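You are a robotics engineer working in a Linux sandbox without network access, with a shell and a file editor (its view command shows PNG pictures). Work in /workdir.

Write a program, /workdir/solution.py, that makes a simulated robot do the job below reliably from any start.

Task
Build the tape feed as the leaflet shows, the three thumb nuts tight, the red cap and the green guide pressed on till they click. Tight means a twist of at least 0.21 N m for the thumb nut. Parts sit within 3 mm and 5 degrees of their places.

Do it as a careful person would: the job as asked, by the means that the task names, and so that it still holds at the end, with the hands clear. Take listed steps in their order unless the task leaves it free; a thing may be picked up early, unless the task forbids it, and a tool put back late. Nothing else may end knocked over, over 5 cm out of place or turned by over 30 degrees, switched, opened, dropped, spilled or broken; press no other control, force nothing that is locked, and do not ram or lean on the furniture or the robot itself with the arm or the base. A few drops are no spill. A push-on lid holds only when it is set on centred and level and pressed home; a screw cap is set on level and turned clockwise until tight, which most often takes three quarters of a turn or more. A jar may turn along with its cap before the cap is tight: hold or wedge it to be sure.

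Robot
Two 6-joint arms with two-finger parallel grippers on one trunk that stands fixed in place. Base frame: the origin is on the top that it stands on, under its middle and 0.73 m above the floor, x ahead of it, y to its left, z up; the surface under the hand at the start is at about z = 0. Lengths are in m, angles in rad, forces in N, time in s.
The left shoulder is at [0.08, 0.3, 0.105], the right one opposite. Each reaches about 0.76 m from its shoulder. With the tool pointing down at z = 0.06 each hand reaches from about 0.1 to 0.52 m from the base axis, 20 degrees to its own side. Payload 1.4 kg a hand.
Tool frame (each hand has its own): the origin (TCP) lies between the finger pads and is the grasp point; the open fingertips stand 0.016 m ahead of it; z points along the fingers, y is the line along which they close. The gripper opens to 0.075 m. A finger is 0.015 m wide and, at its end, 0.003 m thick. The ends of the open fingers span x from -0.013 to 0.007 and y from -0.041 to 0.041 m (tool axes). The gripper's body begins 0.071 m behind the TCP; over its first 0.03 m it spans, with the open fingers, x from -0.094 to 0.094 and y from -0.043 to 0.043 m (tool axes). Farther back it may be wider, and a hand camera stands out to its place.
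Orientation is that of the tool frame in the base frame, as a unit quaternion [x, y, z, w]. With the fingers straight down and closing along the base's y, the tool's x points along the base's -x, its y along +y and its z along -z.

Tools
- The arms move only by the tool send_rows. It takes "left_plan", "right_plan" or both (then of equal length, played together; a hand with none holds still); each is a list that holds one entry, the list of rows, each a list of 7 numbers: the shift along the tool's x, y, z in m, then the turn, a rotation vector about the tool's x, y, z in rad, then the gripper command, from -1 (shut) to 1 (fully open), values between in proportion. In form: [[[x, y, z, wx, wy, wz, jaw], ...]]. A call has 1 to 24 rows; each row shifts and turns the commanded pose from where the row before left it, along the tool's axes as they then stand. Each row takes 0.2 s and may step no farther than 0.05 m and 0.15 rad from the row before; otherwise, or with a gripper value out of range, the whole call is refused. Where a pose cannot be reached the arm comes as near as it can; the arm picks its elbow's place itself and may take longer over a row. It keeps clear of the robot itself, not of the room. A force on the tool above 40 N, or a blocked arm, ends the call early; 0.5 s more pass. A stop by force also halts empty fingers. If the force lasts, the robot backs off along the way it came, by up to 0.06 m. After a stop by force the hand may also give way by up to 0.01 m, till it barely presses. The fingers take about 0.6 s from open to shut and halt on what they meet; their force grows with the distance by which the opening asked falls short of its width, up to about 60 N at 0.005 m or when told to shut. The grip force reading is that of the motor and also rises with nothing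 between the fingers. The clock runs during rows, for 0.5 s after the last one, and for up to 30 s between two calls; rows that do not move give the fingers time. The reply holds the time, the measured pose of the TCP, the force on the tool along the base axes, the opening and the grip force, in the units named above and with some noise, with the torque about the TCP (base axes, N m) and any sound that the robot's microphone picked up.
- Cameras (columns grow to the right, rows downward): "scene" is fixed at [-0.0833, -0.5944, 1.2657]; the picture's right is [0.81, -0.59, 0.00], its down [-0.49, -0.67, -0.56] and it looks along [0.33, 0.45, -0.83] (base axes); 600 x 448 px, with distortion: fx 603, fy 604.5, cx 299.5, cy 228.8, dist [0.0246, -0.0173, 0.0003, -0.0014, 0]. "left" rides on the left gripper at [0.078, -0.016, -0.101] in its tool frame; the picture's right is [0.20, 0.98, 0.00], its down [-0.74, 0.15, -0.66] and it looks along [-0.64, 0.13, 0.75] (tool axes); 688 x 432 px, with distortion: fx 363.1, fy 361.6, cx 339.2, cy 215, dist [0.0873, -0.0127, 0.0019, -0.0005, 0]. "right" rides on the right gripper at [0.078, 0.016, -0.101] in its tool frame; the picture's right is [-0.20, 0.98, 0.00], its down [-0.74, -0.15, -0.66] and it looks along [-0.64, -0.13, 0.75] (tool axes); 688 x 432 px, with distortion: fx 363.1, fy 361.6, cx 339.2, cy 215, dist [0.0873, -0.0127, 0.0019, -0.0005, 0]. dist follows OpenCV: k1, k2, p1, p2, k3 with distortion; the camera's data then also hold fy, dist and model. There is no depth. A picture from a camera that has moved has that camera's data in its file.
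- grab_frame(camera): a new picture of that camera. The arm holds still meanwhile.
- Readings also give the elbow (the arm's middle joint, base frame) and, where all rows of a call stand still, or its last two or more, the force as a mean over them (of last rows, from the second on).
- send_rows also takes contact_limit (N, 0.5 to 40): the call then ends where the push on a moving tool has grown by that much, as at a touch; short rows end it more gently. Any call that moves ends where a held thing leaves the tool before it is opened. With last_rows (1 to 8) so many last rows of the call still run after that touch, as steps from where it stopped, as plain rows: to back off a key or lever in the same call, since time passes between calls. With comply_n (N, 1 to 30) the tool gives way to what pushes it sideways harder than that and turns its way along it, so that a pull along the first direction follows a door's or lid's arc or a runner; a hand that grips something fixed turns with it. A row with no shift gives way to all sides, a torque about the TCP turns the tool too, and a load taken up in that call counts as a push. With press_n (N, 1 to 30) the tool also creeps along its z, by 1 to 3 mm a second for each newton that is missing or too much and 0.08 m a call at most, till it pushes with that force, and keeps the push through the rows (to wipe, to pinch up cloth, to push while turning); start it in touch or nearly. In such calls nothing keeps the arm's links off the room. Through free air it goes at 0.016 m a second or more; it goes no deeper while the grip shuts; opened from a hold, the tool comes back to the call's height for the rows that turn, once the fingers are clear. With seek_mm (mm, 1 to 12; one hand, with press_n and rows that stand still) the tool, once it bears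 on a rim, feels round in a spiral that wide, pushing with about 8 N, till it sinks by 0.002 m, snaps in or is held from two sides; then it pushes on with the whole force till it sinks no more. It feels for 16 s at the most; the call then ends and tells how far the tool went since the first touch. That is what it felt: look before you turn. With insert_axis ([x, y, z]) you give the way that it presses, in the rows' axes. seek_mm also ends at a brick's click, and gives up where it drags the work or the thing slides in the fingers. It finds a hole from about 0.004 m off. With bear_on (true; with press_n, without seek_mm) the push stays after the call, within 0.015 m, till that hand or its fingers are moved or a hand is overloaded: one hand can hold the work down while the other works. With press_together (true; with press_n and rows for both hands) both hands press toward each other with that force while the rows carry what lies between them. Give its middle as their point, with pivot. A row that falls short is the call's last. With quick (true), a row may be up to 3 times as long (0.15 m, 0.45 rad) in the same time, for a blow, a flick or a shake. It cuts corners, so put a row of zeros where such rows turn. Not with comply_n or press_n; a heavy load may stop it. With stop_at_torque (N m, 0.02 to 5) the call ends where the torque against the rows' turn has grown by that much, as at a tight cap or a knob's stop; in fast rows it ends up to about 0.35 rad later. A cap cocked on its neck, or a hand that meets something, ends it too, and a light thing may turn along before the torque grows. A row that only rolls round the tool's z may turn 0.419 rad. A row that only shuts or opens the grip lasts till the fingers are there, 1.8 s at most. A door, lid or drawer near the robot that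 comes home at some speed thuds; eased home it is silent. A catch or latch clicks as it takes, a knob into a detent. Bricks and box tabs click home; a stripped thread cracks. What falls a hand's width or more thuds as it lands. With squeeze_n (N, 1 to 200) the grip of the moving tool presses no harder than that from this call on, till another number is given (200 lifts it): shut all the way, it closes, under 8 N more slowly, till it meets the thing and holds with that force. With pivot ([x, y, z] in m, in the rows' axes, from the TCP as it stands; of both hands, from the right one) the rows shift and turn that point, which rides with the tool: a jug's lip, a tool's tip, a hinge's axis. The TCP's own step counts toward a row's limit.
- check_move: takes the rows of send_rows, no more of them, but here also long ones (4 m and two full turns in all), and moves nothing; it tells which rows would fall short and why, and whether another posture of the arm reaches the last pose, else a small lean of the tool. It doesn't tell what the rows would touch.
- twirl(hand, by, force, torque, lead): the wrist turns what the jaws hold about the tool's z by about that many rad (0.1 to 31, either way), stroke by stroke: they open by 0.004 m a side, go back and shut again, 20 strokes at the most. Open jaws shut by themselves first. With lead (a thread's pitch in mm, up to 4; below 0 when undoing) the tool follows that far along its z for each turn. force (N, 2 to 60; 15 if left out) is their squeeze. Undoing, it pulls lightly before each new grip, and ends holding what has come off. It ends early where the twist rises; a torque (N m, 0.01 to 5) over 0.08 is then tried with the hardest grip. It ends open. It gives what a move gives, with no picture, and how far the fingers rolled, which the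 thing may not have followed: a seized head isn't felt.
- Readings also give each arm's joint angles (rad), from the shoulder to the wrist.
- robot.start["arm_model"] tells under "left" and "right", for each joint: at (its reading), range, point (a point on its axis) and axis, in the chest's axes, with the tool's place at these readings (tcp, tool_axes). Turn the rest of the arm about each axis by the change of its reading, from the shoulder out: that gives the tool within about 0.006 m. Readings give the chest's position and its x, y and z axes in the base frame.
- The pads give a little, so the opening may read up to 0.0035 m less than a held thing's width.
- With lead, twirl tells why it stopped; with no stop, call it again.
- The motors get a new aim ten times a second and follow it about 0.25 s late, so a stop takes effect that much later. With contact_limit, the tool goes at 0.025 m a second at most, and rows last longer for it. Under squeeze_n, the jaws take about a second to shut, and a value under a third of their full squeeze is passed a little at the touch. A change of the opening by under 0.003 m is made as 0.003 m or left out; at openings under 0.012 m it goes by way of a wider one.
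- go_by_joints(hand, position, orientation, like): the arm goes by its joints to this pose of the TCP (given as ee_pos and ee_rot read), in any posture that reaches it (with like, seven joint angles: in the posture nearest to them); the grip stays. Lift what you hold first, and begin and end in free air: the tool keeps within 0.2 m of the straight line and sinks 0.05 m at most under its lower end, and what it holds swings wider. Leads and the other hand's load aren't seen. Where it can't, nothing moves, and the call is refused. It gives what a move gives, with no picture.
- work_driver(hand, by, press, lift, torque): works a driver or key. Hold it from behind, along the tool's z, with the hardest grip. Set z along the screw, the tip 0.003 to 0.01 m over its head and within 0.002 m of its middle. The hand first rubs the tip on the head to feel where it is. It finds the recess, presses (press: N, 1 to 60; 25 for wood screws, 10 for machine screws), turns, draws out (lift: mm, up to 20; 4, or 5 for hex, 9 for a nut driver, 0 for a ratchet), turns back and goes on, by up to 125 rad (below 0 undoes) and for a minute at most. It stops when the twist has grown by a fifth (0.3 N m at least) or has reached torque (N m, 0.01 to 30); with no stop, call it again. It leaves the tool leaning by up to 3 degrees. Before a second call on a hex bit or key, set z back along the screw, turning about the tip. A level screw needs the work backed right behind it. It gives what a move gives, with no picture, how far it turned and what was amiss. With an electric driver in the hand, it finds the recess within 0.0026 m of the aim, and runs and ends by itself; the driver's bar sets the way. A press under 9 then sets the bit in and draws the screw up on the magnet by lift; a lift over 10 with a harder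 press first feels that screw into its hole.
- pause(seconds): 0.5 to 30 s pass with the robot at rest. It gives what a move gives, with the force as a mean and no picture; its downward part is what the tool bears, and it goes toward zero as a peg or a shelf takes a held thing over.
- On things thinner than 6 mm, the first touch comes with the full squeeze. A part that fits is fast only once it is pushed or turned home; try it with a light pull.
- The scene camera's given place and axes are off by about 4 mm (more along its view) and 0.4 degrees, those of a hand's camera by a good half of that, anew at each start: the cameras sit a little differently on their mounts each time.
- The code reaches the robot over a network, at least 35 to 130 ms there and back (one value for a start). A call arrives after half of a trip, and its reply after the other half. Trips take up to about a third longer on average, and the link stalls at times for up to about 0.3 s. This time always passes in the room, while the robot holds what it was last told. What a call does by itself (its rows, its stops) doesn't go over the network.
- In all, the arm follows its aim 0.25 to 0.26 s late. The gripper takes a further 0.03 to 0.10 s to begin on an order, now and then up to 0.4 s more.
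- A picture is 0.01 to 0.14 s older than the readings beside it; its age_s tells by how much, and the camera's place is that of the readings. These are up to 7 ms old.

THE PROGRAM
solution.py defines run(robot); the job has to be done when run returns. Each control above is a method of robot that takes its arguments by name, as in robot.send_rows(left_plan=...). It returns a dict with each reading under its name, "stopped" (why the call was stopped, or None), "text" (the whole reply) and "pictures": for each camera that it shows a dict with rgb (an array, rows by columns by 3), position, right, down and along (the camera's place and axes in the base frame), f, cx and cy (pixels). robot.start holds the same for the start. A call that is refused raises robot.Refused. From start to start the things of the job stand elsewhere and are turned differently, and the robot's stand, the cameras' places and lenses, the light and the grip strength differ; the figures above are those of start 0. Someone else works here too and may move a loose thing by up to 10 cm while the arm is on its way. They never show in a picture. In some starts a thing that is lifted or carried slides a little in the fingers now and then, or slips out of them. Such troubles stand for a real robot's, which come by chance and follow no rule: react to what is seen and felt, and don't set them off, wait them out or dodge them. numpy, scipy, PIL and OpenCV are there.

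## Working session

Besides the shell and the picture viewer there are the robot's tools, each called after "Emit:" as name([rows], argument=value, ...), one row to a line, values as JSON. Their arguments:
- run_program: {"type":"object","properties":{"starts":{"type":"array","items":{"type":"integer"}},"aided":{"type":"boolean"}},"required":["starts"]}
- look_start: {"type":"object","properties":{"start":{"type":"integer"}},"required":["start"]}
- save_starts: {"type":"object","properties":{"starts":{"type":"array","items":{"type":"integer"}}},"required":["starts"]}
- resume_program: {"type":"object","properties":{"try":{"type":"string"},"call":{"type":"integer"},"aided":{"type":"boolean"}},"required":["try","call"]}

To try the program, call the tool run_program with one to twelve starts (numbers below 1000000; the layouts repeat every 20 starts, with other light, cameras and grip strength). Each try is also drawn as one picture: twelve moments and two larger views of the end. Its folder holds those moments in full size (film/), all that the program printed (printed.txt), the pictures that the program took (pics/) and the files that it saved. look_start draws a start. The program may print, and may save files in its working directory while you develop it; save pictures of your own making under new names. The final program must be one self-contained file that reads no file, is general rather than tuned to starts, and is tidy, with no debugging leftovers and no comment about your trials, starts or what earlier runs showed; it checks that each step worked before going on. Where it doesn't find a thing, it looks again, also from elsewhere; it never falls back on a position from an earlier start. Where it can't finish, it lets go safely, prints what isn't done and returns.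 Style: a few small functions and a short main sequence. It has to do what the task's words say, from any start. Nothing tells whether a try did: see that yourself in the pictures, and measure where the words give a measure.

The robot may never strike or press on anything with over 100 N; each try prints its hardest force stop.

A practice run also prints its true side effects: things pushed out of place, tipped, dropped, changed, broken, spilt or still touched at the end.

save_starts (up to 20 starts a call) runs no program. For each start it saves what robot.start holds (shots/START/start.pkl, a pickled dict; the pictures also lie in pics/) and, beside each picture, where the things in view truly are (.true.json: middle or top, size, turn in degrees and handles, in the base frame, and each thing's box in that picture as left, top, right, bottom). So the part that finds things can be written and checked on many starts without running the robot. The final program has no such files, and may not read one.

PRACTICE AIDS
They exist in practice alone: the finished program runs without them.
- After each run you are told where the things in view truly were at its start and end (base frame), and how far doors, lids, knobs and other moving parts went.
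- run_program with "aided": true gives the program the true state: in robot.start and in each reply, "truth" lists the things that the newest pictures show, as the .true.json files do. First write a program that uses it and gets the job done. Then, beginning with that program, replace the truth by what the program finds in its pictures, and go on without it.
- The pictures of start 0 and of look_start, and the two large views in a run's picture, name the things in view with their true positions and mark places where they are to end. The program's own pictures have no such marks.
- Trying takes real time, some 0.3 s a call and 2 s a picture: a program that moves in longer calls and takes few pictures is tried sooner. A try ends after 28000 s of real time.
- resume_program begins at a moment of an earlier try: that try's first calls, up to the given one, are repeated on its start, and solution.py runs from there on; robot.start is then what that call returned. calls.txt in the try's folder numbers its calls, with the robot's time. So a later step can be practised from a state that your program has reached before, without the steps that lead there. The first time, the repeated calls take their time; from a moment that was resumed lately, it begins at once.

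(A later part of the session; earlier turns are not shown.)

Emit:
run_program(starts=[122,126,131,137], aided=true)

```text
start 122: the program ran to its end; ended at 2080 s after 993 calls; force stops 0; side effects: none; picture: runs/029_start122/film.png
truly, at the start (base frame, m): brake ring middle [0.451, 0.261, 0.014], turned -147.0 degrees; reel platter middle [0.258, 0.384, 0.019], turned -96.0 degrees; small tape reel middle [0.434, 0.548, 0.019], turned 127.0 degrees; reel cover middle [0.435, 0.37, 0.024], turned 149.0 degrees; brass spacer middle [0.475, 0.098, 0.014], turned 171.0 degrees; guide roller middle [0.301, -0.32, 0.022], turned -114.0 degrees; brass spacer middle [0.512, 0.051, 0.014], turned -16.0 degrees; rubber roller middle [0.323, -0.13, 0.022], turned -15.0 degrees; brass spacer middle [0.502, 0.172, 0.014], turned 61.0 degrees; guide roller middle [0.259, -0.13, 0.022], turned -17.0 degrees; pillar sleeve middle [0.369, -0.166, 0.028], turned 53.0 degrees; roller bridge middle [0.42, -0.22, 0.029], turned -90.0 degrees; thumb nut middle [0.443, -0.013, 0.016], turned -144.0 degrees; thumb nut middle [0.439, -0.11, 0.016], turned 142.0 degrees; thumb nut middle [0.262, 0.541, 0.016], turned 75.0 degrees; oil cap middle [0.371, -0.305, 0.017], turned -9.0 degrees
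truly, at the end (base frame, m): reel platter middle [0.335, 0.203, 0.04], turned -96.0 degrees; small tape reel middle [0.335, 0.202, 0.043], turned 38.0 degrees; reel cover middle [0.335, 0.203, 0.055], turned 120.0 degrees; rubber roller middle [0.324, 0.048, 0.045], turned -30.0 degrees; pillar sleeve middle [0.335, -0.023, 0.04], turned 118.0 degrees; pillar sleeve middle [0.335, 0.118, 0.04], turned 28.0 degrees; roller bridge middle [0.334, 0.046, 0.063], turned -90.0 degrees; thumb nut middle [0.335, -0.023, 0.074], turned 55.0 degrees; thumb nut middle [0.335, 0.203, 0.077], turned 107.0 degrees; thumb nut middle [0.335, 0.117, 0.074], turned -111.0 degrees; oil cap middle [0.324, 0.047, 0.075], turned -38.0 degrees; tape guide middle [0.213, -0.344, 0.013], turned -131.0 degrees
Trying anew: test drop of the spacer.
Trying anew: the spacer is not in the fingers.
Trying anew: the platter is not in the fingers.
Trying anew: test drop of the cover.
Trying anew: the cover is not in the fingers.
Trying anew: test drop of the guide roller.
Trying anew: the guide roller is not in the fingers.
Trying anew: test drop of the bridge.
Trying anew: the bridge is not in the fingers.
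Trying anew: test drop of the thumb nut.
Trying anew: the thumb nut is not in the fingers.
Trying anew: test drop of the thumb nut.
Trying anew: the thumb nut is not in the fingers.
Trying anew: test drop of the thumb nut.
Trying anew: the thumb nut is not in the fingers.
Trying anew: test drop of the green guide.
Trying anew: the green guide is not in the fingers.
Trying anew: the green guide is not in the fingers.
Trying anew: test drop of the red cap.
Trying anew: the red cap is not in the fingers.
Trying anew: stopped in row 6 (right hand): the held thing left the tool; the commanded pose is now the measured one.
Trying anew: the red cap is not in the fingers.
Trying anew: the green guide does not lie as expected.
Trying anew: the green guide is not to be seen.
Trying anew: the green guide does not lie as expected.
Trying anew: the green guide is not in the fingers.
Trying anew: the green guide is not to be seen.
Trying anew: the green guide is not in the fingers.
Trying anew: the green guide is not to be seen.
Trying anew: the green guide is not to be seen.
Trying anew: the green guide is not to be seen.
Trying anew: the green guide is not to be seen.
Trying anew: the green guide is not to be seen.
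Trying anew: the green guide is not to be seen.
Trying anew: the green guide is not to be seen.
Not built in: green guide.

start 126: the program ran to its end; ended at 2059 s after 943 calls; force stops 0; side effects: none; picture: runs/029_start126/film.png
truly, at the start (base frame, m): brake ring middle [0.465, 0.309, 0.014], turned 170.0 degrees; reel platter middle [0.32, 0.415, 0.019], turned -90.0 degrees; small tape reel middle [0.443, 0.561, 0.019], turned 30.0 degrees; reel cover middle [0.465, 0.415, 0.024], turned -90.0 degrees; brass spacer middle [0.492, 0.182, 0.014], turned 65.0 degrees; guide roller middle [0.416, -0.298, 0.022], turned -84.0 degrees; brass spacer middle [0.443, 0.154, 0.014], turned 180.0 degrees; rubber roller middle [0.335, -0.095, 0.022], turned -90.0 degrees; guide roller middle [0.277, -0.085, 0.022], turned -125.0 degrees; pillar sleeve middle [0.485, -0.179, 0.034], turned 59.0 degrees; pillar sleeve middle [0.374, -0.156, 0.028], turned 57.0 degrees; roller bridge middle [0.42, -0.17, 0.029], turned -90.0 degrees; thumb nut middle [0.483, 0.135, 0.016], turned -1.0 degrees; thumb nut middle [0.385, -0.067, 0.016], turned 150.0 degrees; thumb nut middle [0.244, 0.555, 0.012], turned 120.0 degrees; oil cap middle [0.343, -0.274, 0.017], turned 124.0 degrees
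truly, at the end (base frame, m): reel platter middle [0.335, 0.253, 0.04], turned -92.0 degrees; small tape reel middle [0.335, 0.253, 0.043], turned -25.0 degrees; reel cover middle [0.335, 0.253, 0.055], turned -179.0 degrees; brass spacer middle [0.324, 0.097, 0.026], turned 64.0 degrees; rubber roller middle [0.324, 0.097, 0.045], turned 49.0 degrees; pillar sleeve middle [0.335, 0.167, 0.04], turned 176.0 degrees; roller bridge middle [0.335, 0.096, 0.063], turned -90.0 degrees; thumb nut middle [0.335, 0.027, 0.074], turned 58.0 degrees; thumb nut middle [0.335, 0.253, 0.077], turned -11.0 degrees; thumb nut middle [0.335, 0.167, 0.074], turned -104.0 degrees; oil cap middle [0.324, 0.097, 0.075], turned 50.0 degrees; tape guide middle [0.335, -0.007, 0.041], turned -89.0 degrees
Trying anew: test drop of the spacer.
Trying anew: the spacer is not in the fingers.
Trying anew: test drop of the platter.
Trying anew: the platter is not in the fingers.
Trying anew: test drop of the reel.
Trying anew: the reel is not in the fingers.
Trying anew: the reel is not home.
Trying anew: the reel is not home.
Trying anew: test drop of the cover.
Trying anew: the cover is not in the fingers.
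Trying anew: test drop of the rubber roller.
Trying anew: the rubber roller is not in the fingers.
Trying anew: test drop of the bridge.
Trying anew: the bridge is not in the fingers.
Trying anew: the bridge does not lie as expected.
Trying anew: test drop of the thumb nut.
Trying anew: the thumb nut is not in the fingers.
Trying anew: the thumb nut does not lie as expected.
Trying anew: test drop of the thumb nut.
Trying anew: the thumb nut is not in the fingers.
Trying anew: the thumb nut is not in the fingers.
Trying anew: the thumb nut does not lie as expected.
Trying anew: test drop of the green guide.
Trying anew: the green guide is not in the fingers.
Trying anew: test drop of the red cap.
Trying anew: the red cap is not in the fingers.
Trying anew: the red cap does not go on.
Trying anew: the red cap does not lie as expected.
The tape feed is built.

start 131: the program ran to its end; ended at 2054 s after 903 calls; force stops 0; side effects: none; picture: runs/029_start131/film.png
truly, at the start (base frame, m): brake ring middle [0.432, 0.258, 0.014], turned -89.0 degrees; reel platter middle [0.248, 0.405, 0.018], turned 77.0 degrees; small tape reel middle [0.409, 0.598, 0.019], turned -139.0 degrees; reel cover middle [0.465, 0.415, 0.024], turned -90.0 degrees; brass spacer middle [0.434, 0.098, 0.014], turned 73.0 degrees; guide roller middle [0.405, -0.309, 0.022], turned 5.0 degrees; brass spacer middle [0.504, 0.201, 0.014], turned 68.0 degrees; rubber roller middle [0.348, -0.077, 0.022], turned -37.0 degrees; guide roller middle [0.279, -0.081, 0.022], turned 145.0 degrees; pillar sleeve middle [0.485, -0.091, 0.034], turned -136.0 degrees; pillar sleeve middle [0.28, -0.186, 0.028], turned 50.0 degrees; roller bridge middle [0.42, -0.17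, 0.029], turned -90.0 degrees; thumb nut middle [0.445, 0.031, 0.016], turned -172.0 degrees; thumb nut middle [0.497, 0.006, 0.016], turned -13.0 degrees; thumb nut middle [0.293, 0.565, 0.016], turned -130.0 degrees; tape guide middle [0.361, -0.236, 0.018], turned -128.0 degrees
truly, at the end (base frame, m): reel platter middle [0.335, 0.253, 0.04], turned -45.0 degrees; small tape reel middle [0.335, 0.253, 0.043], turned 114.0 degrees; reel cover middle [0.335, 0.253, 0.055], turned -118.0 degrees; guide roller middle [0.346, 0.063, 0.045], turned 126.0 degrees; brass spacer middle [0.324, 0.097, 0.026], turned 113.0 degrees; rubber roller middle [0.324, 0.097, 0.045], turned -9.0 degrees; brass spacer middle [0.346, 0.063, 0.026], turned -84.0 degrees; guide roller middle [0.346, 0.132, 0.045], turned 177.0 degrees; pillar sleeve middle [0.335, 0.028, 0.04], turned 7.0 degrees; pillar sleeve middle [0.335, 0.167, 0.04], turned 112.0 degrees; roller bridge middle [0.336, 0.097, 0.063], turned -90.0 degrees; thumb nut middle [0.335, 0.027, 0.074], turned -8.0 degrees; thumb nut middle [0.335, 0.167, 0.074], turned -30.0 degrees; thumb nut middle [0.335, 0.253, 0.077], turned -50.0 degrees; oil cap middle [0.324, 0.097, 0.075], turned -100.0 degrees; tape guide middle [0.335, -0.007, 0.041], turned -90.0 degrees
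Trying anew: test drop of the spacer.
Trying anew: the spacer is not in the fingers.
Trying anew: test drop of the brake ring.
Trying anew: the brake ring is not in the fingers.
Trying anew: test drop of the reel.
Trying anew: the reel is not in the fingers.
Trying anew: test drop of the cover.
Trying anew: the cover is not in the fingers.
Trying anew: test drop of the guide roller.
Trying anew: the guide roller is not in the fingers.
Trying anew: test drop of the sleeve.
Trying anew: the sleeve is not in the fingers.
Trying anew: the sleeve does not lie as expected.
Trying anew: the sleeve does not lie as expected.
Trying anew: the sleeve does not lie as expected.
Trying anew: the sleeve does not lie as expected.
Trying anew: the sleeve does not lie as expected.
Trying anew: test drop of the sleeve.
Trying anew: the sleeve is not in the fingers.
Trying anew: test drop of the bridge.
Trying anew: the bridge is not in the fingers.
Trying anew: test drop of the thumb nut.
Trying anew: the thumb nut is not in the fingers.
Trying anew: test drop of the thumb nut.
Trying anew: test drop of the green guide.
Trying anew: the green guide is not in the fingers.
Trying anew: test drop of the red cap.
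Trying anew: the red cap is not in the fingers.
The tape feed is built.

start 137: the program ran to its end; ended at 2026 s after 911 calls; force stops 0; side effects: none; picture: runs/029_start137/film.png
truly, at the start (base frame, m): brake ring middle [0.46, 0.264, 0.014], turned -136.0 degrees; reel platter middle [0.264, 0.418, 0.019], turned -40.0 degrees; small tape reel middle [0.468, 0.51, 0.019], turned -97.0 degrees; reel cover middle [0.465, 0.365, 0.024], turned -90.0 degrees; brass spacer middle [0.452, 0.136, 0.014], turned -36.0 degrees; guide roller middle [0.361, -0.27, 0.022], turned 56.0 degrees; brass spacer middle [0.509, 0.135, 0.014], turned 14.0 degrees; rubber roller middle [0.289, -0.141, 0.022], turned -17.0 degrees; brass spacer middle [0.489, 0.022, 0.014], turned 5.0 degrees; guide roller middle [0.351, -0.182, 0.022], turned 99.0 degrees; pillar sleeve middle [0.477, -0.13, 0.034], turned -12.0 degrees; pillar sleeve middle [0.235, -0.133, 0.019], turned -22.0 degrees; roller bridge middle [0.42, -0.22, 0.029], turned -90.0 degrees; thumb nut middle [0.369, -0.125, 0.016], turned -179.0 degrees; thumb nut middle [0.436, 0.03, 0.016], turned 111.0 degrees; thumb nut middle [0.379, 0.509, 0.016], turned 131.0 degrees
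truly, at the end (base frame, m): reel platter middle [0.335, 0.203, 0.04], turned -100.0 degrees; small tape reel middle [0.335, 0.204, 0.043], turned 91.0 degrees; reel cover middle [0.335, 0.203, 0.055], turned -92.0 degrees; rubber roller middle [0.324, 0.047, 0.045], turned -47.0 degrees; pillar sleeve middle [0.335, 0.117, 0.04], turned 95.0 degrees; roller bridge middle [0.335, 0.047, 0.063], turned -90.0 degrees; thumb nut middle [0.335, -0.023, 0.074], turned -43.0 degrees; thumb nut middle [0.335, 0.203, 0.077], turned -80.0 degrees; thumb nut middle [0.335, 0.117, 0.074], turned 69.0 degrees; oil cap middle [0.324, 0.047, 0.075], turned 12.0 degrees; tape guide middle [0.335, -0.057, 0.041], turned -89.0 degrees
Trying anew: test drop of the spacer.
Trying anew: the spacer is not in the fingers.
Trying anew: test drop of the brake ring.
Trying anew: the brake ring is not in the fingers.
Trying anew: test drop of the platter.
Trying anew: the platter is not in the fingers.
Trying anew: test drop of the reel.
Trying anew: the reel is not in the fingers.
Trying anew: test drop of the cover.
Trying anew: the cover is not in the fingers.
Trying anew: test drop of the rubber roller.
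Trying anew: the rubber roller is not in the fingers.
Trying anew: test drop of the guide roller.
Trying anew: the guide roller is not in the fingers.
Trying anew: test drop of the guide roller.
Trying anew: the guide roller is not in the fingers.
Trying anew: test drop of the sleeve.
Trying anew: the sleeve is not in the fingers.
Trying anew: test drop of the bridge.
Trying anew: the bridge is not in the fingers.
Trying anew: test drop of the thumb nut.
Trying anew: the thumb nut is not in the fingers.
Trying anew: test drop of the thumb nut.
Trying anew: the thumb nut is not in the fingers.
Trying anew: the green guide does not lie as expected.
Trying anew: test drop of the red cap.
Trying anew: the red cap is not in the fingers.
Trying anew: test drop of the green guide.
Trying anew: the green guide is not in the fingers.
The tape feed is built.
```

```bash
cd /workdir; awk '/green guide cost/{f=1} f' runs/029_start122/log.txt | grep -v "align" | grep -v PEER | head -60 | cut -c1-220; grep -B8 -A6 "platter is not in" runs/029_start122/log.txt | cut -c1-220
```

```text
#697 t1507 wall1806 green guide cost 10.3 right at [ -99. -425.] yaw 101 lean 35 lift 5.5 op 42 sl 0.14 | at [-170. -260.] yaw 110 lean 23 lift 0.0 op 33 sl 0.45 SPARE 
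  close: moved [0.5 2.7 0.9] score 0.72 lift 2.4 op 42 est-true [ 0.4 -0.4 -1.1] tilt 95/96
     settle x1 [0.  1.  0.2] bias [ 2.6 -0.2  0.  -0.7  1.   1.5]
  #707 gripped: w 24.7 hold-nominal [-0.  -2.8 -0.3]
  #711 DROP green guide from 31 [ -99.1 -425.1   11. ]
Trying anew: test drop of the green guide.
Trying anew: the green guide is not in the fingers.
#716 t1553 wall1834 green guide cost 10.3 right at [-112. -434.] yaw -42 lean 8 lift 3.6 op 42 sl 0.54 | at [-170. -260.] yaw -70 lean 7 lift 0.0 op 33 sl 0.28 SPARE 
  close: moved [0. 0. 0.] score 0.49 lift 3.6 op 42 est-true [ 3.6  4.7 -4.1] tilt 90/90
     settle x1 [-0.4 -0.9 -0.6] bias [-2.4 -2.   0.1  0.  -0.9 -1.6]
Trying anew: the green guide is not in the fingers.
#724 t1573 wall1845 red cap cost 1.2 right at [  36. -400.] yaw 1 lean 8 lift 0.2 op 32 sl 0.36 | at [-11. -48.] yaw -60 lean 7 lift 0.0 op 23 sl 0.21  
  close: moved [-1.  -0.4  0.1] score 0.86 lift 0.0 op 32 est-true [-0.5 -0.5  0. ] tilt 0/0
     settle x1 [ 0.  -0.4 -0. ] bias [-0.7 -0.   0.   0.1 -0.4  0.6]
  #730 gripped: w 14.6 hold-nominal [ 1.  -0.  -0.4]
  #734 DROP red cap from 27 [  35.5 -400.5   17. ]
Trying anew: test drop of the red cap.
Trying anew: the red cap is not in the fingers.
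#739 t1599 wall1860 red cap cost 2.1 right at [  40. -398.] yaw 0 lean 23 lift 0.5 op 32 sl 0.82 | at [-11. -48.] yaw -15 lean 23 lift 0.4 op 23 sl 0.30  
  close: moved [-0.1 -0.5 -0.1] score 0.97 lift 0.6 op 32 est-true [ 1.4 -1.2  0. ] tilt 0/0
     settle x1 [-0.2  0.1  1.3] bias [ 0.2  1.8  0.5 -1.2  0.8  2.5]
  #745 gripped: w 14.8 hold-nominal [1.3 0.  0.1]
   #746 send_rows {'stopped': 'stopped in row 6 (right hand): the held thing left the tool; the commanded pose is now the measured one'}
Trying anew: stopped in row 6 (right hand): the held thing left the tool; the commanded pose is now the measured one.
Trying anew: the red cap is not in the fingers.
#752 t1620 wall1874 red cap cost 3.0 right at [  38. -399.] yaw 15 lean 30 lift 0.7 op 32 sl 0.69 | at [-11. -48.] yaw -15 lean 30 lift 0.7 op 23 sl 0.37  
  close: moved [-1.4 -0.6 -0.4] score 0.91 lift 1.1 op 32 est-true [-0.9 -1.2 -0.1] tilt 0/0
     settle x2 [-0.  -0.3 -0.5] bias [-0.9 -0.9 -2.4 -0.  -0.6 -1.9]
  #759 gripped: w 14.4 hold-nominal [ 0.1  0.  -2.1]
     in hand [-1.9 -0.1  1.7] [0.1 0.3 0. ] sup 0.59 est-true [ 1.  -0.6  0.2] tilt 1/0
     settle x3 [-0.1 -0.5 -1.5] bias [-0.7 -3.6 -2.4  1.6  0.2  0.3]
  #767 lower to 1.8 [ 1.1 -0.6  0. ] F [-0.3, -0.9, -1.5] w 14.4
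     in hand [-0.7  0.  -0.1] [-0.1 -0.4  0. ] sup 0.57 est-true [0.1 0.1 0.9] tilt 1/1
   #769 send_rows {'heard': 'snap'}
  #770 press (28, 12) {} None [ 0.  -1.2 -2.1] F [0.2, 0.1, 1.1]
  #773 seat [ 0.2 -0.2  0.8] lean 3.0 sup 1.00 est-true [ 0.2 -0.2  0.8] tilt 3/0
#777 t1666 wall1919 green guide cost 11.8 right at [-120. -445.] yaw -43 lean 8 lift 0.0 op 42 sl 0.54 | at [-150.  -40.] yaw -30 lean 7 lift 0.0 op 33 sl 0.46 SPARE 
Trying anew: the green guide does not lie as expected.
  #801 seat NONE
Trying anew: the green guide is not to be seen.
#845 t1795 wall2008 green guide cost 12.6 right at [-119. -436.] yaw -42 lean 7 lift 0.0 op 42 sl 0.54 | at [-150.  -40.] yaw -30 lean 7 lift 0.0 op 33 sl 0.46 SPARE 
Trying anew: the green guide does not lie as expected.
#848 t1803 wall2016 green guide cost 13.9 right at [-119. -436.] yaw -42 lean 15 lift 0.0 op 42 sl 0.47 | at [-170. -260.] yaw -70 lean 15 lift 0.0 op 33 sl 0.37 SPARE 
  close: moved [0. 0. 0.] score 0.42 lift 0.0 op 42 est-true [-7.3 -1.9 -4. ] tilt 90/90
     settle x1 [ 0.3 -0.7  0. ] bias [-0.1 -1.8  1.7 -1.   1.1 -0.6]
Trying anew: the green guide is not in the fingers.
  #877 seat NONE
Trying anew: the green guide is not to be seen.
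#912 t1923 wall2123 green guide cost 13.9 right at [-118. -442.] yaw -41 lean 7 lift 0.0 op 42 sl 0.54 | at [-150.  -40.] yaw -30 lean 7 lift 0.0 op 33 sl 0.46 SPARE 
  close: moved [0. 0. 0.] score 0.53 lift 0.0 op 42 est-true [-1.  -2.2 -3.9] tilt 90/90
     settle x1 [ 0.1  0.1 -0.3] bias [-0.2 -0.3 -0.4  0.7 -0.3  0.9]
Trying anew: the green guide is not in the fingers.
  #941 seat NONE
Trying anew: the green guide is not to be seen.
Trying anew: the green guide is not to be seen.
Trying anew: the green guide is not to be seen.
Trying anew: the green guide is not to be seen.
Trying anew: the green guide is not to be seen.
Trying anew: the green guide is not to be seen.
Trying anew: the green guide is not to be seen.
     in hand [-0.3  0.2  0.6] [ 0.1  0.2 -0. ] sup 0.80 est-true [ 0.2  0.5 -0.3] tilt 0/1
  #128 lower to 0.0 [ 0.2 -0.1  0.7] F [-0.2, -0.3, -0.2] w 36.9
  #131 align [-0.4  0.   0.1 -0.5 -0.5  0.1] sup 0.93 len 558
  #131 seat [-0.6  0.2  0.1] lean 0.5 sup 0.95 est-true [0.4 0.2 0.1] tilt 0/0
#132 t259 wall298 platter cost 0.2 left at [-78. 290.] yaw 136 lean 0 lift 0.0 op 32 sl 0.28 | at [  0. 108.] yaw 90 lean 0 lift 0.0 op 23 sl 0.28  
  #135 align [-0.1 -0.2 -0.3  2.3 -1.8 -1.2] sup 1.00 len 72
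  close: moved [ 0.6 -0.1 -0.2] score 0.90 lift 0.0 op 32 est-true [-0.7  0.9 -0.9] tilt 0/0
     settle x1 [ 0.7 -0.3  1.1] bias [-1.6 -0.9  3.1 -2.5 -0.3  0.4]
Trying anew: the platter is not in the fingers.
  #140 PEER [-78.3 290.    9.2] 0
  #143 align [-0.1  0.  -0.1  0.4 -0.5 -0.5] sup 1.00 len 120
#143 t277 wall315 platter cost 0.7 left at [-18. 340.] yaw 75 lean 0 lift 0.0 op 32 sl 0.55 | at [  0. 108.] yaw 60 lean 0 lift 0.0 op 23 sl 0.48  
  #146 align [-0.1 -0.   0.3 -0.9  0.6  0.2] sup 1.00 len 112
  #149 align [-0.1 -0.2  0.1  0.4 -0.2  0.6] sup 1.00 len 128
  close: moved [ 0.3 -0.6  0.2] score 0.88 lift 0.0 op 32 est-true [ 0.2  0.1 -0.9] tilt 0/0
```

```bash
cd /workdir; awk '/ reel cost/{f=1} / cover cost/{f=0} f' runs/029_start126/log.txt | grep -v "align" | cut -c1-200; echo ......; awk '/ bridge cost/{f=1} f' runs/029_start126/log.txt | grep -v -E "align|settle" | cut -c1-200
```

```text
#173 t329 wall373 reel cost 0.8 left at [109. 416.] yaw 74 lean 8 lift 0.0 op 40 sl 0.33 | at [  0. 108.] yaw 15 lean 8 lift 0.0 op 31 sl 0.55  
  close: moved [-0.5  0.5 -0.1] score 0.72 lift 0.0 op 40 est-true [ 0.1  0.7 -0.4] tilt 0/0
     settle x2 [ 0.8 -1.  -0.7] bias [-1.7  0.3 -0.3 -2.   0.4  0.7]
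  #180 gripped: w 25.1 hold-nominal [ 0.1  0.5 -0.4]
  #184 DROP reel from 49 [108.6 416.3  18.6]
Trying anew: test drop of the reel.
Trying anew: the reel is not in the fingers.
  #186 PEER [ 79.5 420.5   9.2] 35
#189 t362 wall409 reel cost 1.1 left at [116. 413.] yaw -71 lean 0 lift 0.3 op 40 sl 0.30 | at [  0. 108.] yaw -105 lean 0 lift 0.0 op 31 sl 0.44  
  close: moved [-0.3 -0.5  0.4] score 0.84 lift 0.3 op 40 est-true [ 0.1 -0.3 -0.2] tilt 0/0
     settle x1 [1.  0.1 0.4] bias [-0.5 -2.   4.  -1.9 -0.8 -0.1]
  #202 gripped: w 24.9 hold-nominal [ 0.1 -0.4 -2.9]
     in hand [-2.6 -0.5  0.2] [ 0.7 -0.2  1. ] sup 0.74 est-true [ 0.6 -0.1 -0.4] tilt 2/2
     settle x3 [-1.5 -0.2 -1. ] bias [-2.1 -3.7 -4.4 -5.   5.9  1.1]
  #210 lower to 39.3 [0.1 0.4 0.4] F [0.3, -0.5, 0.5] w 24.9
     in hand [-2.6 -0.4  0.3] [ 0.6 -0.3  1. ] sup 0.72 est-true [0.8 0.3 0.1] tilt 0/0
  #212 lower to 0.0 [-0.7 -0.3  0.3] F [1.5, -0.4, -0.3] w 24.9
  #213 seat [-0.9 -0.7  0.7] lean 0.3 sup 0.82 est-true [ 0.1 -0.7  0.2] tilt 0/0
  #216 seat [-2.  -0.6  0.2] lean 0.1 sup 0.80 est-true [ 0.  -0.6 -0.3] tilt 0/0
  #217 PEER [  0.  108.   43.5] 10
  #220 seat [-2.2  0.1  0.1] lean 0.3 sup 0.74 est-true [-0.2  0.1 -0.4] tilt 0/0
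  #220 PEER [  0.  108.   43.5] 30
  #223 seat [-2.  -0.7  0.1] lean 0.2 sup 0.80 est-true [ 0.  -0.7 -0.4] tilt 0/0
Trying anew: the reel is not home.
#223 t421 wall474 reel cost 1.6 left at [ -2. 107.] yaw -105 lean 0 lift 1.9 op 40 sl 0.44 | at [  0. 108.] yaw -105 lean 0 lift 1.9 op 40 sl 0.44  MOUNTED
  close: moved [0. 0. 0.] score 0.80 lift 1.9 op 40 est-true [ 0.  -0.7 -0.4] tilt 0/0
     settle x1 [-0.   0.3 -0.4] bias [ 1.  -0.4 -0.1  0.   1.2  1. ]
  #229 gripped: w 24.6 hold-nominal [-0.2 -0.8 -1.7]
  #229 lower to 1.9 [ 0.  0. -0.] F [-0.4, -0.7, -0.2] w 24.6
  #230 seat NONE
  #233 seat NONE
  #234 PEER [  0.  108.   43.5] 10
  #237 seat NONE
  #237 PEER [  0.  108.   43.5] 30
  #240 seat [-4.7 -4.   0.2] lean 0.2 sup 0.81 est-true [ 0.3  0.  -0.3] tilt 0/0
Trying anew: the reel is not home.
#240 t445 wall507 reel cost 1.4 left at [ -5. 104.] yaw -15 lean 15 lift 0.0 op 40 sl 0.69 | at [  0. 108.] yaw -15 lean 15 lift 0.0 op 31 sl 0.69  MOUNTED
  close: moved [0. 0. 0.] score 0.81 lift 0.0 op 40 est-true [ 0.3  0.  -0.3] tilt 0/0
     settle x1 [ 0.3 -0.4  0.3] bias [-0.5 -0.7  1.4 -0.7 -0.2 -0.6]
  #246 gripped: w 24.4 hold-nominal [ 1.4 -0.4  0.5]
     in hand [-0.6 -0.8  0.5] [-0.1 -0.3  0.6] sup 0.75 est-true [ 0.7  0.8 -0.1] tilt 1/1
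     settle x3 [-1.5  0.1 -0.4] bias [ 0.3 -1.6 -7.4  0.2  5.6  1.3]
  #254 lower to 39.3 [-0.8 -0.4  1.4] F [1.2, -0.2, 0.6] w 24.4
     in hand [-0.6 -0.7  0.5] [-0.1 -0.4  0.6] sup 0.74 est-true [0.3 0.3 0. ] tilt 0/0
  #256 lower to 0.0 [ 1.  -0.   0.9] F [1.7, -0.2, -0.1] w 24.4
  #257 seat [-0.1 -0.1  0.7] lean 0.2 sup 0.81 est-true [-0.1  0.9  0.2] tilt 0/0
  #260 seat [-0.4 -0.1  0. ] lean 0.2 sup 0.82 est-true [-0.4  0.9 -0.5] tilt 0/0
......
#423 t806 wall914 bridge cost 1.9 right at [  85. -316.] yaw 90 lean 22 lift 0.0 op 60 sl 0.53 | at [  0. -48.] yaw 90 lean 23 lift 0.0 op 51 sl 0.46  
  close: moved [ 0.3 -0.6  0.5] score 0.77 lift 0.0 op 60 est-true [ 0.1 -1.9  0.3] tilt 0/0
  #431 gripped: w 43.6 hold-nominal [0.  0.6 0.1]
  #435 DROP bridge from 49 [  85.1 -316.9   29.3]
Trying anew: test drop of the bridge.
Trying anew: the bridge is not in the fingers.
#437 t834 wall941 bridge cost 8.4 left at [122. 501.] yaw 89 lean 29 lift 0.0 op 60 sl 0.38 | at [ 10. 360.] yaw 105 lean 38 lift 2.5 op 51 sl 0.63 SPARE 
Trying anew: the bridge does not lie as expected.
  #443 PEER [121.6 501.1   0. ] 20
  #446 PEER [100. 450.   0.] 20
  #449 PEER [100. 300.   0.] 20
  #452 PEER [-130.  450.    0.] 20
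  #455 PEER [-130.  300.    0.] 20
  #458 PEER [100. 150.   0.] 20
  #461 PEER [-130.  150.    0.] 20
  #464 PEER [100.  -0.   0.] 20
  #467 PEER [-130.   -0.    0.] 20
  #470 PEER [  0. -48.  63.] 20
  #473 seat NONE
  #473 PEER [ 100. -150.    0.] 20
  #476 PEER [-130. -150.    0.] 20
  #479 PEER [ 100. -300.    0.] 20
  #486 PEER [-130. -300.    0.] 20
#489 t943 wall1048 bridge cost 2.9 right at [  73. -302.] yaw 86 lean 15 lift 0.0 op 60 sl 0.54 | at [  0. -48.] yaw 90 lean 15 lift 0.0 op 51 sl 0.23  
  close: moved [-1.3 -1.9  0.5] score 0.75 lift 0.0 op 60 est-true [ 0.3 -1.3  0.2] tilt 0/0
  #496 gripped: w 43.8 hold-nominal [0.  0.2 0.2]
     in hand [-1.4  0.1 -0.5] [-0.3  0.3 -0.1] sup 0.85 est-true [-0.1  0.1  0.6] tilt 1/1
  #504 lower to 11.0 [-1.4 -0.6 -7.1] F [-1.3, -1.2, -3.9] w 43.8
     in hand [-0.7  0.1 -1. ] [-0.2 -0.4 -0.1] sup 0.77 est-true [-0.4 -0.5  1.2] tilt 0/0
  #506 lower to 0.0 [0.7 0.  0.6] F [-0.7, -1.7, -2.0] w 43.8
  #509 seat [ 0.1 -1.   0.2] lean 0.8 sup 0.87 est-true [ 0.1 -0.   0.2] tilt 1/0
#510 t979 wall1097 thumb nut cost 2.0 left at [149.  -9.] yaw 90 lean 0 lift 0.0 op 45 sl 0.17 | at [  0. 108.] yaw 30 lean 0 lift 0.0 op 36 sl 0.28  
  close: moved [-0.2 -0.8 -0.2] score 0.90 lift 0.0 op 45 est-true [ 0.8  0.2 -0.5] tilt 0/0
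  #521 gripped: w 27.7 hold-nominal [-0.   0.8 -0.8]
  #525 DROP thumb nut from 69 [148.8  -9.8  15.5]
Trying anew: test drop of the thumb nut.
Trying anew: the thumb nut is not in the fingers.
  #527 PEER [209.5 -41.6  38.3] 35
#530 t1023 wall1141 thumb nut cost 2.1 left at [-94. 415.] yaw -0 lean 47 lift 0.0 op 45 sl 0.73 | at [   0. -118.] yaw -150 lean 0 lift 0.0 op 36 sl 0.21  
Trying anew: the thumb nut does not lie as expected.
#534 t1040 wall1163 thumb nut cost 2.5 left at [  50. -211.] yaw -148 lean 4 lift 1.6 op 45 sl 0.22 | at [  0. 108.] yaw -120 lean 0 lift 0.0 op 36 sl 0.25  
  close: moved [ 0.2 -0.1  0.9] score 0.89 lift 1.4 op 45 est-true [0.5 0.8 0.6] tilt 1/4
  #544 gripped: w 27.5 hold-nominal [-0.3 -0.2 -1.2]
     in hand [ 0.4 -0.1 -0.6] [-0.5 -1.8  0. ] sup 0.66 est-true [0.1 0.3 0.8] tilt 2/3
  #551 lower to 3.3 [ 0.5 -0.6  5.4] F [2.4, 1.9, 4.9] w 27.3
  #552 SPIRAL False [ 0.4 -1.1 -1.7]
  #555 thread True
  #586 tight True [0.01, -0.02, 0.04, 0.0, 0.01, 0.03, 0.02, 0.03, 0.0, 0.06, 0.07, 0.02, 0.05, 0.04, 0.0, -0.05, 0.07, 0.12, 0.17, 0.31, 0.27, 0.41]
  #589 seat [ 0.1  0.4 -0.2] lean 0.9 sup 0.69 est-true [ 0.1  0.4 -0.2] tilt 1/0
#590 t1198 wall1455 thumb nut cost 7.8 left at [-92. 410.] yaw 157 lean 37 lift 2.8 op 45 sl 0.60 | at [-130.  -80.] yaw -30 lean 52 lift 2.3 op 36 sl 0.25 SPARE 
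  close: moved [-0.9  1.3 -3.3] score 0.84 lift 2.9 op 45 est-true [-0.7  0.1 -0.7] tilt 46/46
  #600 gripped: w 27.1 hold-nominal [-0.  -2.6 -2.6]
  #604 DROP thumb nut from 43 [-91.8 409.8  14.6]
Trying anew: test drop of the thumb nut.
Trying anew: the thumb nut is not in the fingers.
  #606 PEER [-92.8 394.    9.2] 20
#609 t1242 wall1486 thumb nut cost 2.2 left at [-105.  402.] yaw 1 lean 0 lift 0.0 op 45 sl 0.54 | at [ 0. 22.] yaw -135 lean 0 lift 0.0 op 36 sl 0.25  
  close: moved [ 1.1 -0.6  0.1] score 0.93 lift 0.0 op 45 est-true [-0.4 -0.1 -0.1] tilt 0/0
  #615 gripped: w 27.7 hold-nominal [-0.2  0.  -0.7]
     in hand [-0.2  0.1 -0.6] [0.1 2.  0.1] sup 0.86 est-true [ 0.4  0.  -0.3] tilt 2/1
  #623 lower to 3.0 [0.3 0.3 4.3] F [-0.5, -0.6, 1.6] w 27.7
  #624 SPIRAL True [ 0.1 -0.1 -2.7]
  #627 thread True
  #654 tight True [0.02, -0.01, 0.0, 0.05, 0.02, 0.05, -0.02, 0.04, -0.05, 0.01, 0.02, 0.04, 0.03, 0.01, -0.05, 0.03, 0.18, 0.47]
  #657 seat [ 0.2 -0.   0.4] lean 1.8 sup 0.88 est-true [ 0.2 -0.   0.4] tilt 2/0
#658 t1387 wall1687 thumb nut cost 36.1 right at [172. -33.] yaw 45 lean 45 lift 6.8 op 45 sl 0.65 | at [ -70. -200.] yaw -60 lean 38 lift 0.0 op 36 sl 0.58 SPARE 
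  close: moved [ 0.4 -2.8 -0.4] score 0.72 lift 7.2 op 45 est-true [ 0.6 -3.1  0.1] tilt 180/180
  #669 gripped: w 27.7 hold-nominal [ 0.1 -0.1  7.8]
     in hand [-5.  -0.   5.2] [-0.1 -1.4  0.1] sup 0.60 est-true [-0.2  0.2 -4.7] tilt 100/99
     in hand [-0.1 -0.   0. ] [ 0.3 -0.3 -0.2] sup 0.71 est-true [ 0.   0.3 -4.8] tilt 99/97
  #679 lower to 0.0 [-0.5 -1.  -1.8] F [-0.5, 0.5, -0.8] w 27.7
#681 t1441 wall1721 thumb nut cost 6.7 left at [ -70. -200.] yaw -60 lean 52 lift 0.0 op 45 sl 0.63 | at [-170.  -40.] yaw 75 lean 38 lift 0.0 op 36 sl 0.29 SPARE 
  close: moved [0. 0. 0.] score 0.54 lift 0.0 op 45 est-true [-9.  11.   7.7] tilt 90/0
Trying anew: the thumb nut is not in the fingers.
#692 t1469 wall1737 thumb nut cost 4.2 right at [-206. -896.] yaw -180 lean 0 lift 0.0 op 45 sl 0.31 | at [   0. -118.] yaw -60 lean 0 lift 0.0 op 36 sl 0.16  
Trying anew: the thumb nut does not lie as expected.
  #698 PEER [-206.  -896.4    0. ] 0
  #701 PEER [-130. -450.    0.] 0
  #704 PEER [ 100. -450.    0.] 0
  #707 PEER [-130. -300.    0.] 0
#710 t1505 wall1760 thumb nut cost 1.9 left at [ -60. -216.] yaw -164 lean 0 lift 0.0 op 45 sl 0.29 | at [   0. -118.] yaw -150 lean 0 lift 0.0 op 36 sl 0.21  
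  close: moved [-0.5 -0.1  0.1] score 0.88 lift 0.0 op 45 est-true [-0.1  0.4  0.1] tilt 0/0
  #719 gripped: w 27.3 hold-nominal [-0.5 -0.1 -0.6]
     in hand [ 1.6  0.1 -0.2] [ 0.   1.6 -0. ] sup 0.93 est-true [ 0.1 -0.4  0.1] tilt 1/2
  #727 lower to 3.0 [ 0.  -0.5  4.5] F [2.5, -2.4, 2.2] w 27.3
  #728 SPIRAL False [-0.3 -0.6 -2.3]
  #730 thread True
  #764 tight True [0.06, -0.01, 0.02, -0.04, 0.02, -0.01, 0.08, 0.04, 0.04, 0.04, 0.0, -0.05, 0.02, 0.07, -0.02, 0.01, 0.02, 0.0, 0.05, 0.01, 0.07, 0.03, 0.31, 0.48]
  #767 seat [ 0.3 -0.5 -0.2] lean 1.3 sup 0.88 est-true [ 0.3 -0.5 -0.2] tilt 1/0
#768 t1662 wall1970 green guide cost 8.5 right at [ -21. -344.] yaw 48 lean 37 lift 1.2 op 42 sl 0.49 | at [ -50. -220.] yaw -10 lean 38 lift 1.0 op 33 sl 0.82 SPARE 
  close: moved [0. 0. 0.] score 0.70 lift 1.2 op 42 true?
  #778 gripped: w 25.1 hold-nominal [ 0.  -1.9  0.2]
  #782 DROP green guide from 43 [ -21.2 -344.2   18. ]
Trying anew: test drop of the green guide.
Trying anew: the green guide is not in the fingers.
  #784 PEER [ -27.9 -358.2    9.2] 35
#787 t1703 wall1995 green guide cost 9.3 right at [ -34. -367.] yaw 48 lean 45 lift 1.1 op 42 sl 0.34 | at [ -50. -220.] yaw -10 lean 45 lift 1.1 op 33 sl 0.76 SPARE 
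  close: moved [0. 0. 0.] score 0.68 lift 1.1 op 42 true?
  #793 gripped: w 25.1 hold-nominal [-0.  -1.1 -1. ]
     in hand [-0.7 -0.2  1.8] [-0.6  3.4 -0.2] sup 0.60 true?
  #799 lower to 1.1 [ 0.1 -0.4 -1.1] F [0.7, -0.8, 0.3] w 25.1
#801 t1732 wall2016 green guide cost 3.7 right at [ -50. -220.] yaw 170 lean 38 lift 0.0 op 42 sl 0.24 | at [   0. -152.] yaw 90 lean 52 lift 0.0 op 33 sl 0.77  
  close: moved [-2.3  1.5 -0.1] score 0.75 lift 0.1 op 42 true?
  #809 gripped: w 24.9 hold-nominal [-0.  -1.7  0.5]
     in hand [-0.1 -0.3  1. ] [0.6 0.8 0.2] sup 0.58 true?
  #816 SPIRAL True [-0.7  1.1 -7.5]
     in hand [ 0.7 -0.1 -0.2] [ 1.3 -0.2  0.9] sup 0.59 true?
   #818 send_rows {'heard': 'snap'}
  #819 press (28, 12) {} None [ 0.  -0.2 -2.5] F [-1.3, 0.0, 2.0]
  #822 seat [0.  0.1 0.6] lean 0.3 sup 0.63 true?
#823 t1780 wall2076 red cap cost 1.1 right at [   7. -420.] yaw -105 lean 15 lift 0.0 op 32 sl 0.42 | at [-11. -48.] yaw -60 lean 15 lift 0.0 op 23 sl 0.18  
  close: moved [0.4 0.5 0.1] score 0.89 lift 0.0 op 32 est-true [-0.3 -0.6  1. ] tilt 0/0
  #831 gripped: w 15.0 hold-nominal [-0.1 -0.4 -0.8]
  #835 DROP red cap from 63 [   7.7 -419.6   18. ]
Trying anew: test drop of the red cap.
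Trying anew: the red cap is not in the fingers.
  #837 PEER [  11.3 -416.7    9.2] 20
#840 t1812 wall2101 red cap cost 1.5 right at [   8. -456.] yaw -60 lean 15 lift 0.0 op 32 sl 0.39 | at [-11. -48.] yaw -60 lean 15 lift 0.0 op 23 sl 0.18  
  close: moved [0. 0. 0.] score 0.83 lift 0.0 op 32 est-true [-0.2 -3.9  0.2] tilt 0/180
  #846 gripped: w 14.7 hold-nominal [ 0.1 -0.2  0.2]
     in hand [ 2.7 -0.1 -1.1] [0.1 3.7 0. ] sup 0.96 est-true [ 0.  -1.2  0.8] tilt 3/180
  #854 lower to 1.8 [ 0.1 -0.2  7.1] F [-0.4, 0.0, 2.7] w 14.7
  #855 SPIRAL False [-0.7  1.9  0.2]
     in hand [ 2.6 -0.1 -1. ] [0.1 3.7 0. ] sup 0.92 est-true [ 0.2 -0.6  0.8] tilt 3/180
  #863 lower to 1.8 [-0.2  2.   6.9] F [-0.2, 0.1, 2.3] w 14.7
  #864 SPIRAL False [-0.1  2.4  0.2]
     in hand [ 2.6 -0.1 -1.1] [0.1 3.7 0. ] sup 0.92 est-true [ 0.1 -1.1  0.9] tilt 3/180
  #872 lower to 1.8 [-0.9  2.2  7.3] F [-3.3, -3.8, -0.8] w 14.7
  #873 SPIRAL False [-1.   2.4  0.3]
     in hand [ 2.7 -0.1 -1.1] [0.1 3.7 0. ] sup 0.96 est-true [ 0.1 -1.3  0.7] tilt 3/180
  #881 lower to 1.8 [0.  1.7 7.2] F [2.1, 0.3, 2.8] w 14.7
  #882 SPIRAL False [ 0.8  2.8 -0.1]
Trying anew: the red cap does not go on.
     in hand [ 2.6 -0.  -1. ] [0.1 3.7 0. ] sup 0.96 est-true [ 0.1 -1.4 -0.6] tilt 3/179
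  #889 lower to 0.0 [-0.3 -1.4  0.4] F [-0.4, -0.7, 0.5] w 14.7
#891 t1921 wall2246 red cap cost 1.6 right at [  90. -100.] yaw 15 lean 15 lift 0.0 op 32 sl 0.29 | at [-11. -48.] yaw 30 lean 15 lift 0.0 op 23 sl 0.25  
Trying anew: the red cap does not lie as expected.
#894 t1927 wall2267 red cap cost 15.3 left at [  91. -101.] yaw -90 lean 45 lift 2.9 op 32 sl 0.80 | at [-130.  -20.] yaw 90 lean 38 lift 1.2 op 23 sl 0.17 SPARE 
  close: moved [-0.4  0.4 -0.2] score 0.85 lift 3.0 op 32 est-true [-0.5  0.5  0.2] tilt 180/180
  #905 gripped: w 14.7 hold-nominal [-0.   0.1  3.9]
     in hand [-0.6 -0.1  1.8] [ 0.2  5.6 -0.2] sup 0.65 est-true [-0.1 -0.4 -1.7] tilt 92/98
  #913 lower to 1.2 [ 0.4  0.6 -0.5] F [0.7, -0.5, -0.8] w 14.7
#915 t1991 wall2312 red cap cost 3.5 right at [-130.  -20.] yaw 90 lean 45 lift 2.2 op 32 sl 0.94 | at [-11. -48.] yaw 165 lean 45 lift 0.3 op 23 sl 0.38  
  close: moved [-1.   0.9  0.4] score 0.82 lift 1.8 op 32 est-true [ 0.  -0.1  0.2] tilt 90/88
  #924 gripped: w 14.5 hold-nominal [-0.  -2.7 -1.8]
     in hand [-0.6  0.1 -0.5] [ 0.  -0.1  0. ] sup 0.73 est-true [-0.4  0.1  1.2] tilt 1/2
  #932 lower to 1.8 [0.1 0.7 5.2] F [-1.1, -0.4, 1.9] w 14.5
  #933 SPIRAL True [ 0.6  0.2 -5.3]
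     in hand [-0.5  0.1 -0.5] [-0.1  0.4 -0. ] sup 0.70 est-true [0.1 0.3 1.2] tilt 1/3
   #935 send_rows {'heard': 'snap'}
  #936 press (28, 12) {} None [-3.4  0.7 -3.9] F [1.0, -2.0, 1.5]
  #939 seat [-0.1  0.4  1. ] lean 2.0 sup 0.73 est-true [-0.1  0.4  1. ] tilt 2/0
The tape feed is built.
cpu 283 wall 2381
```

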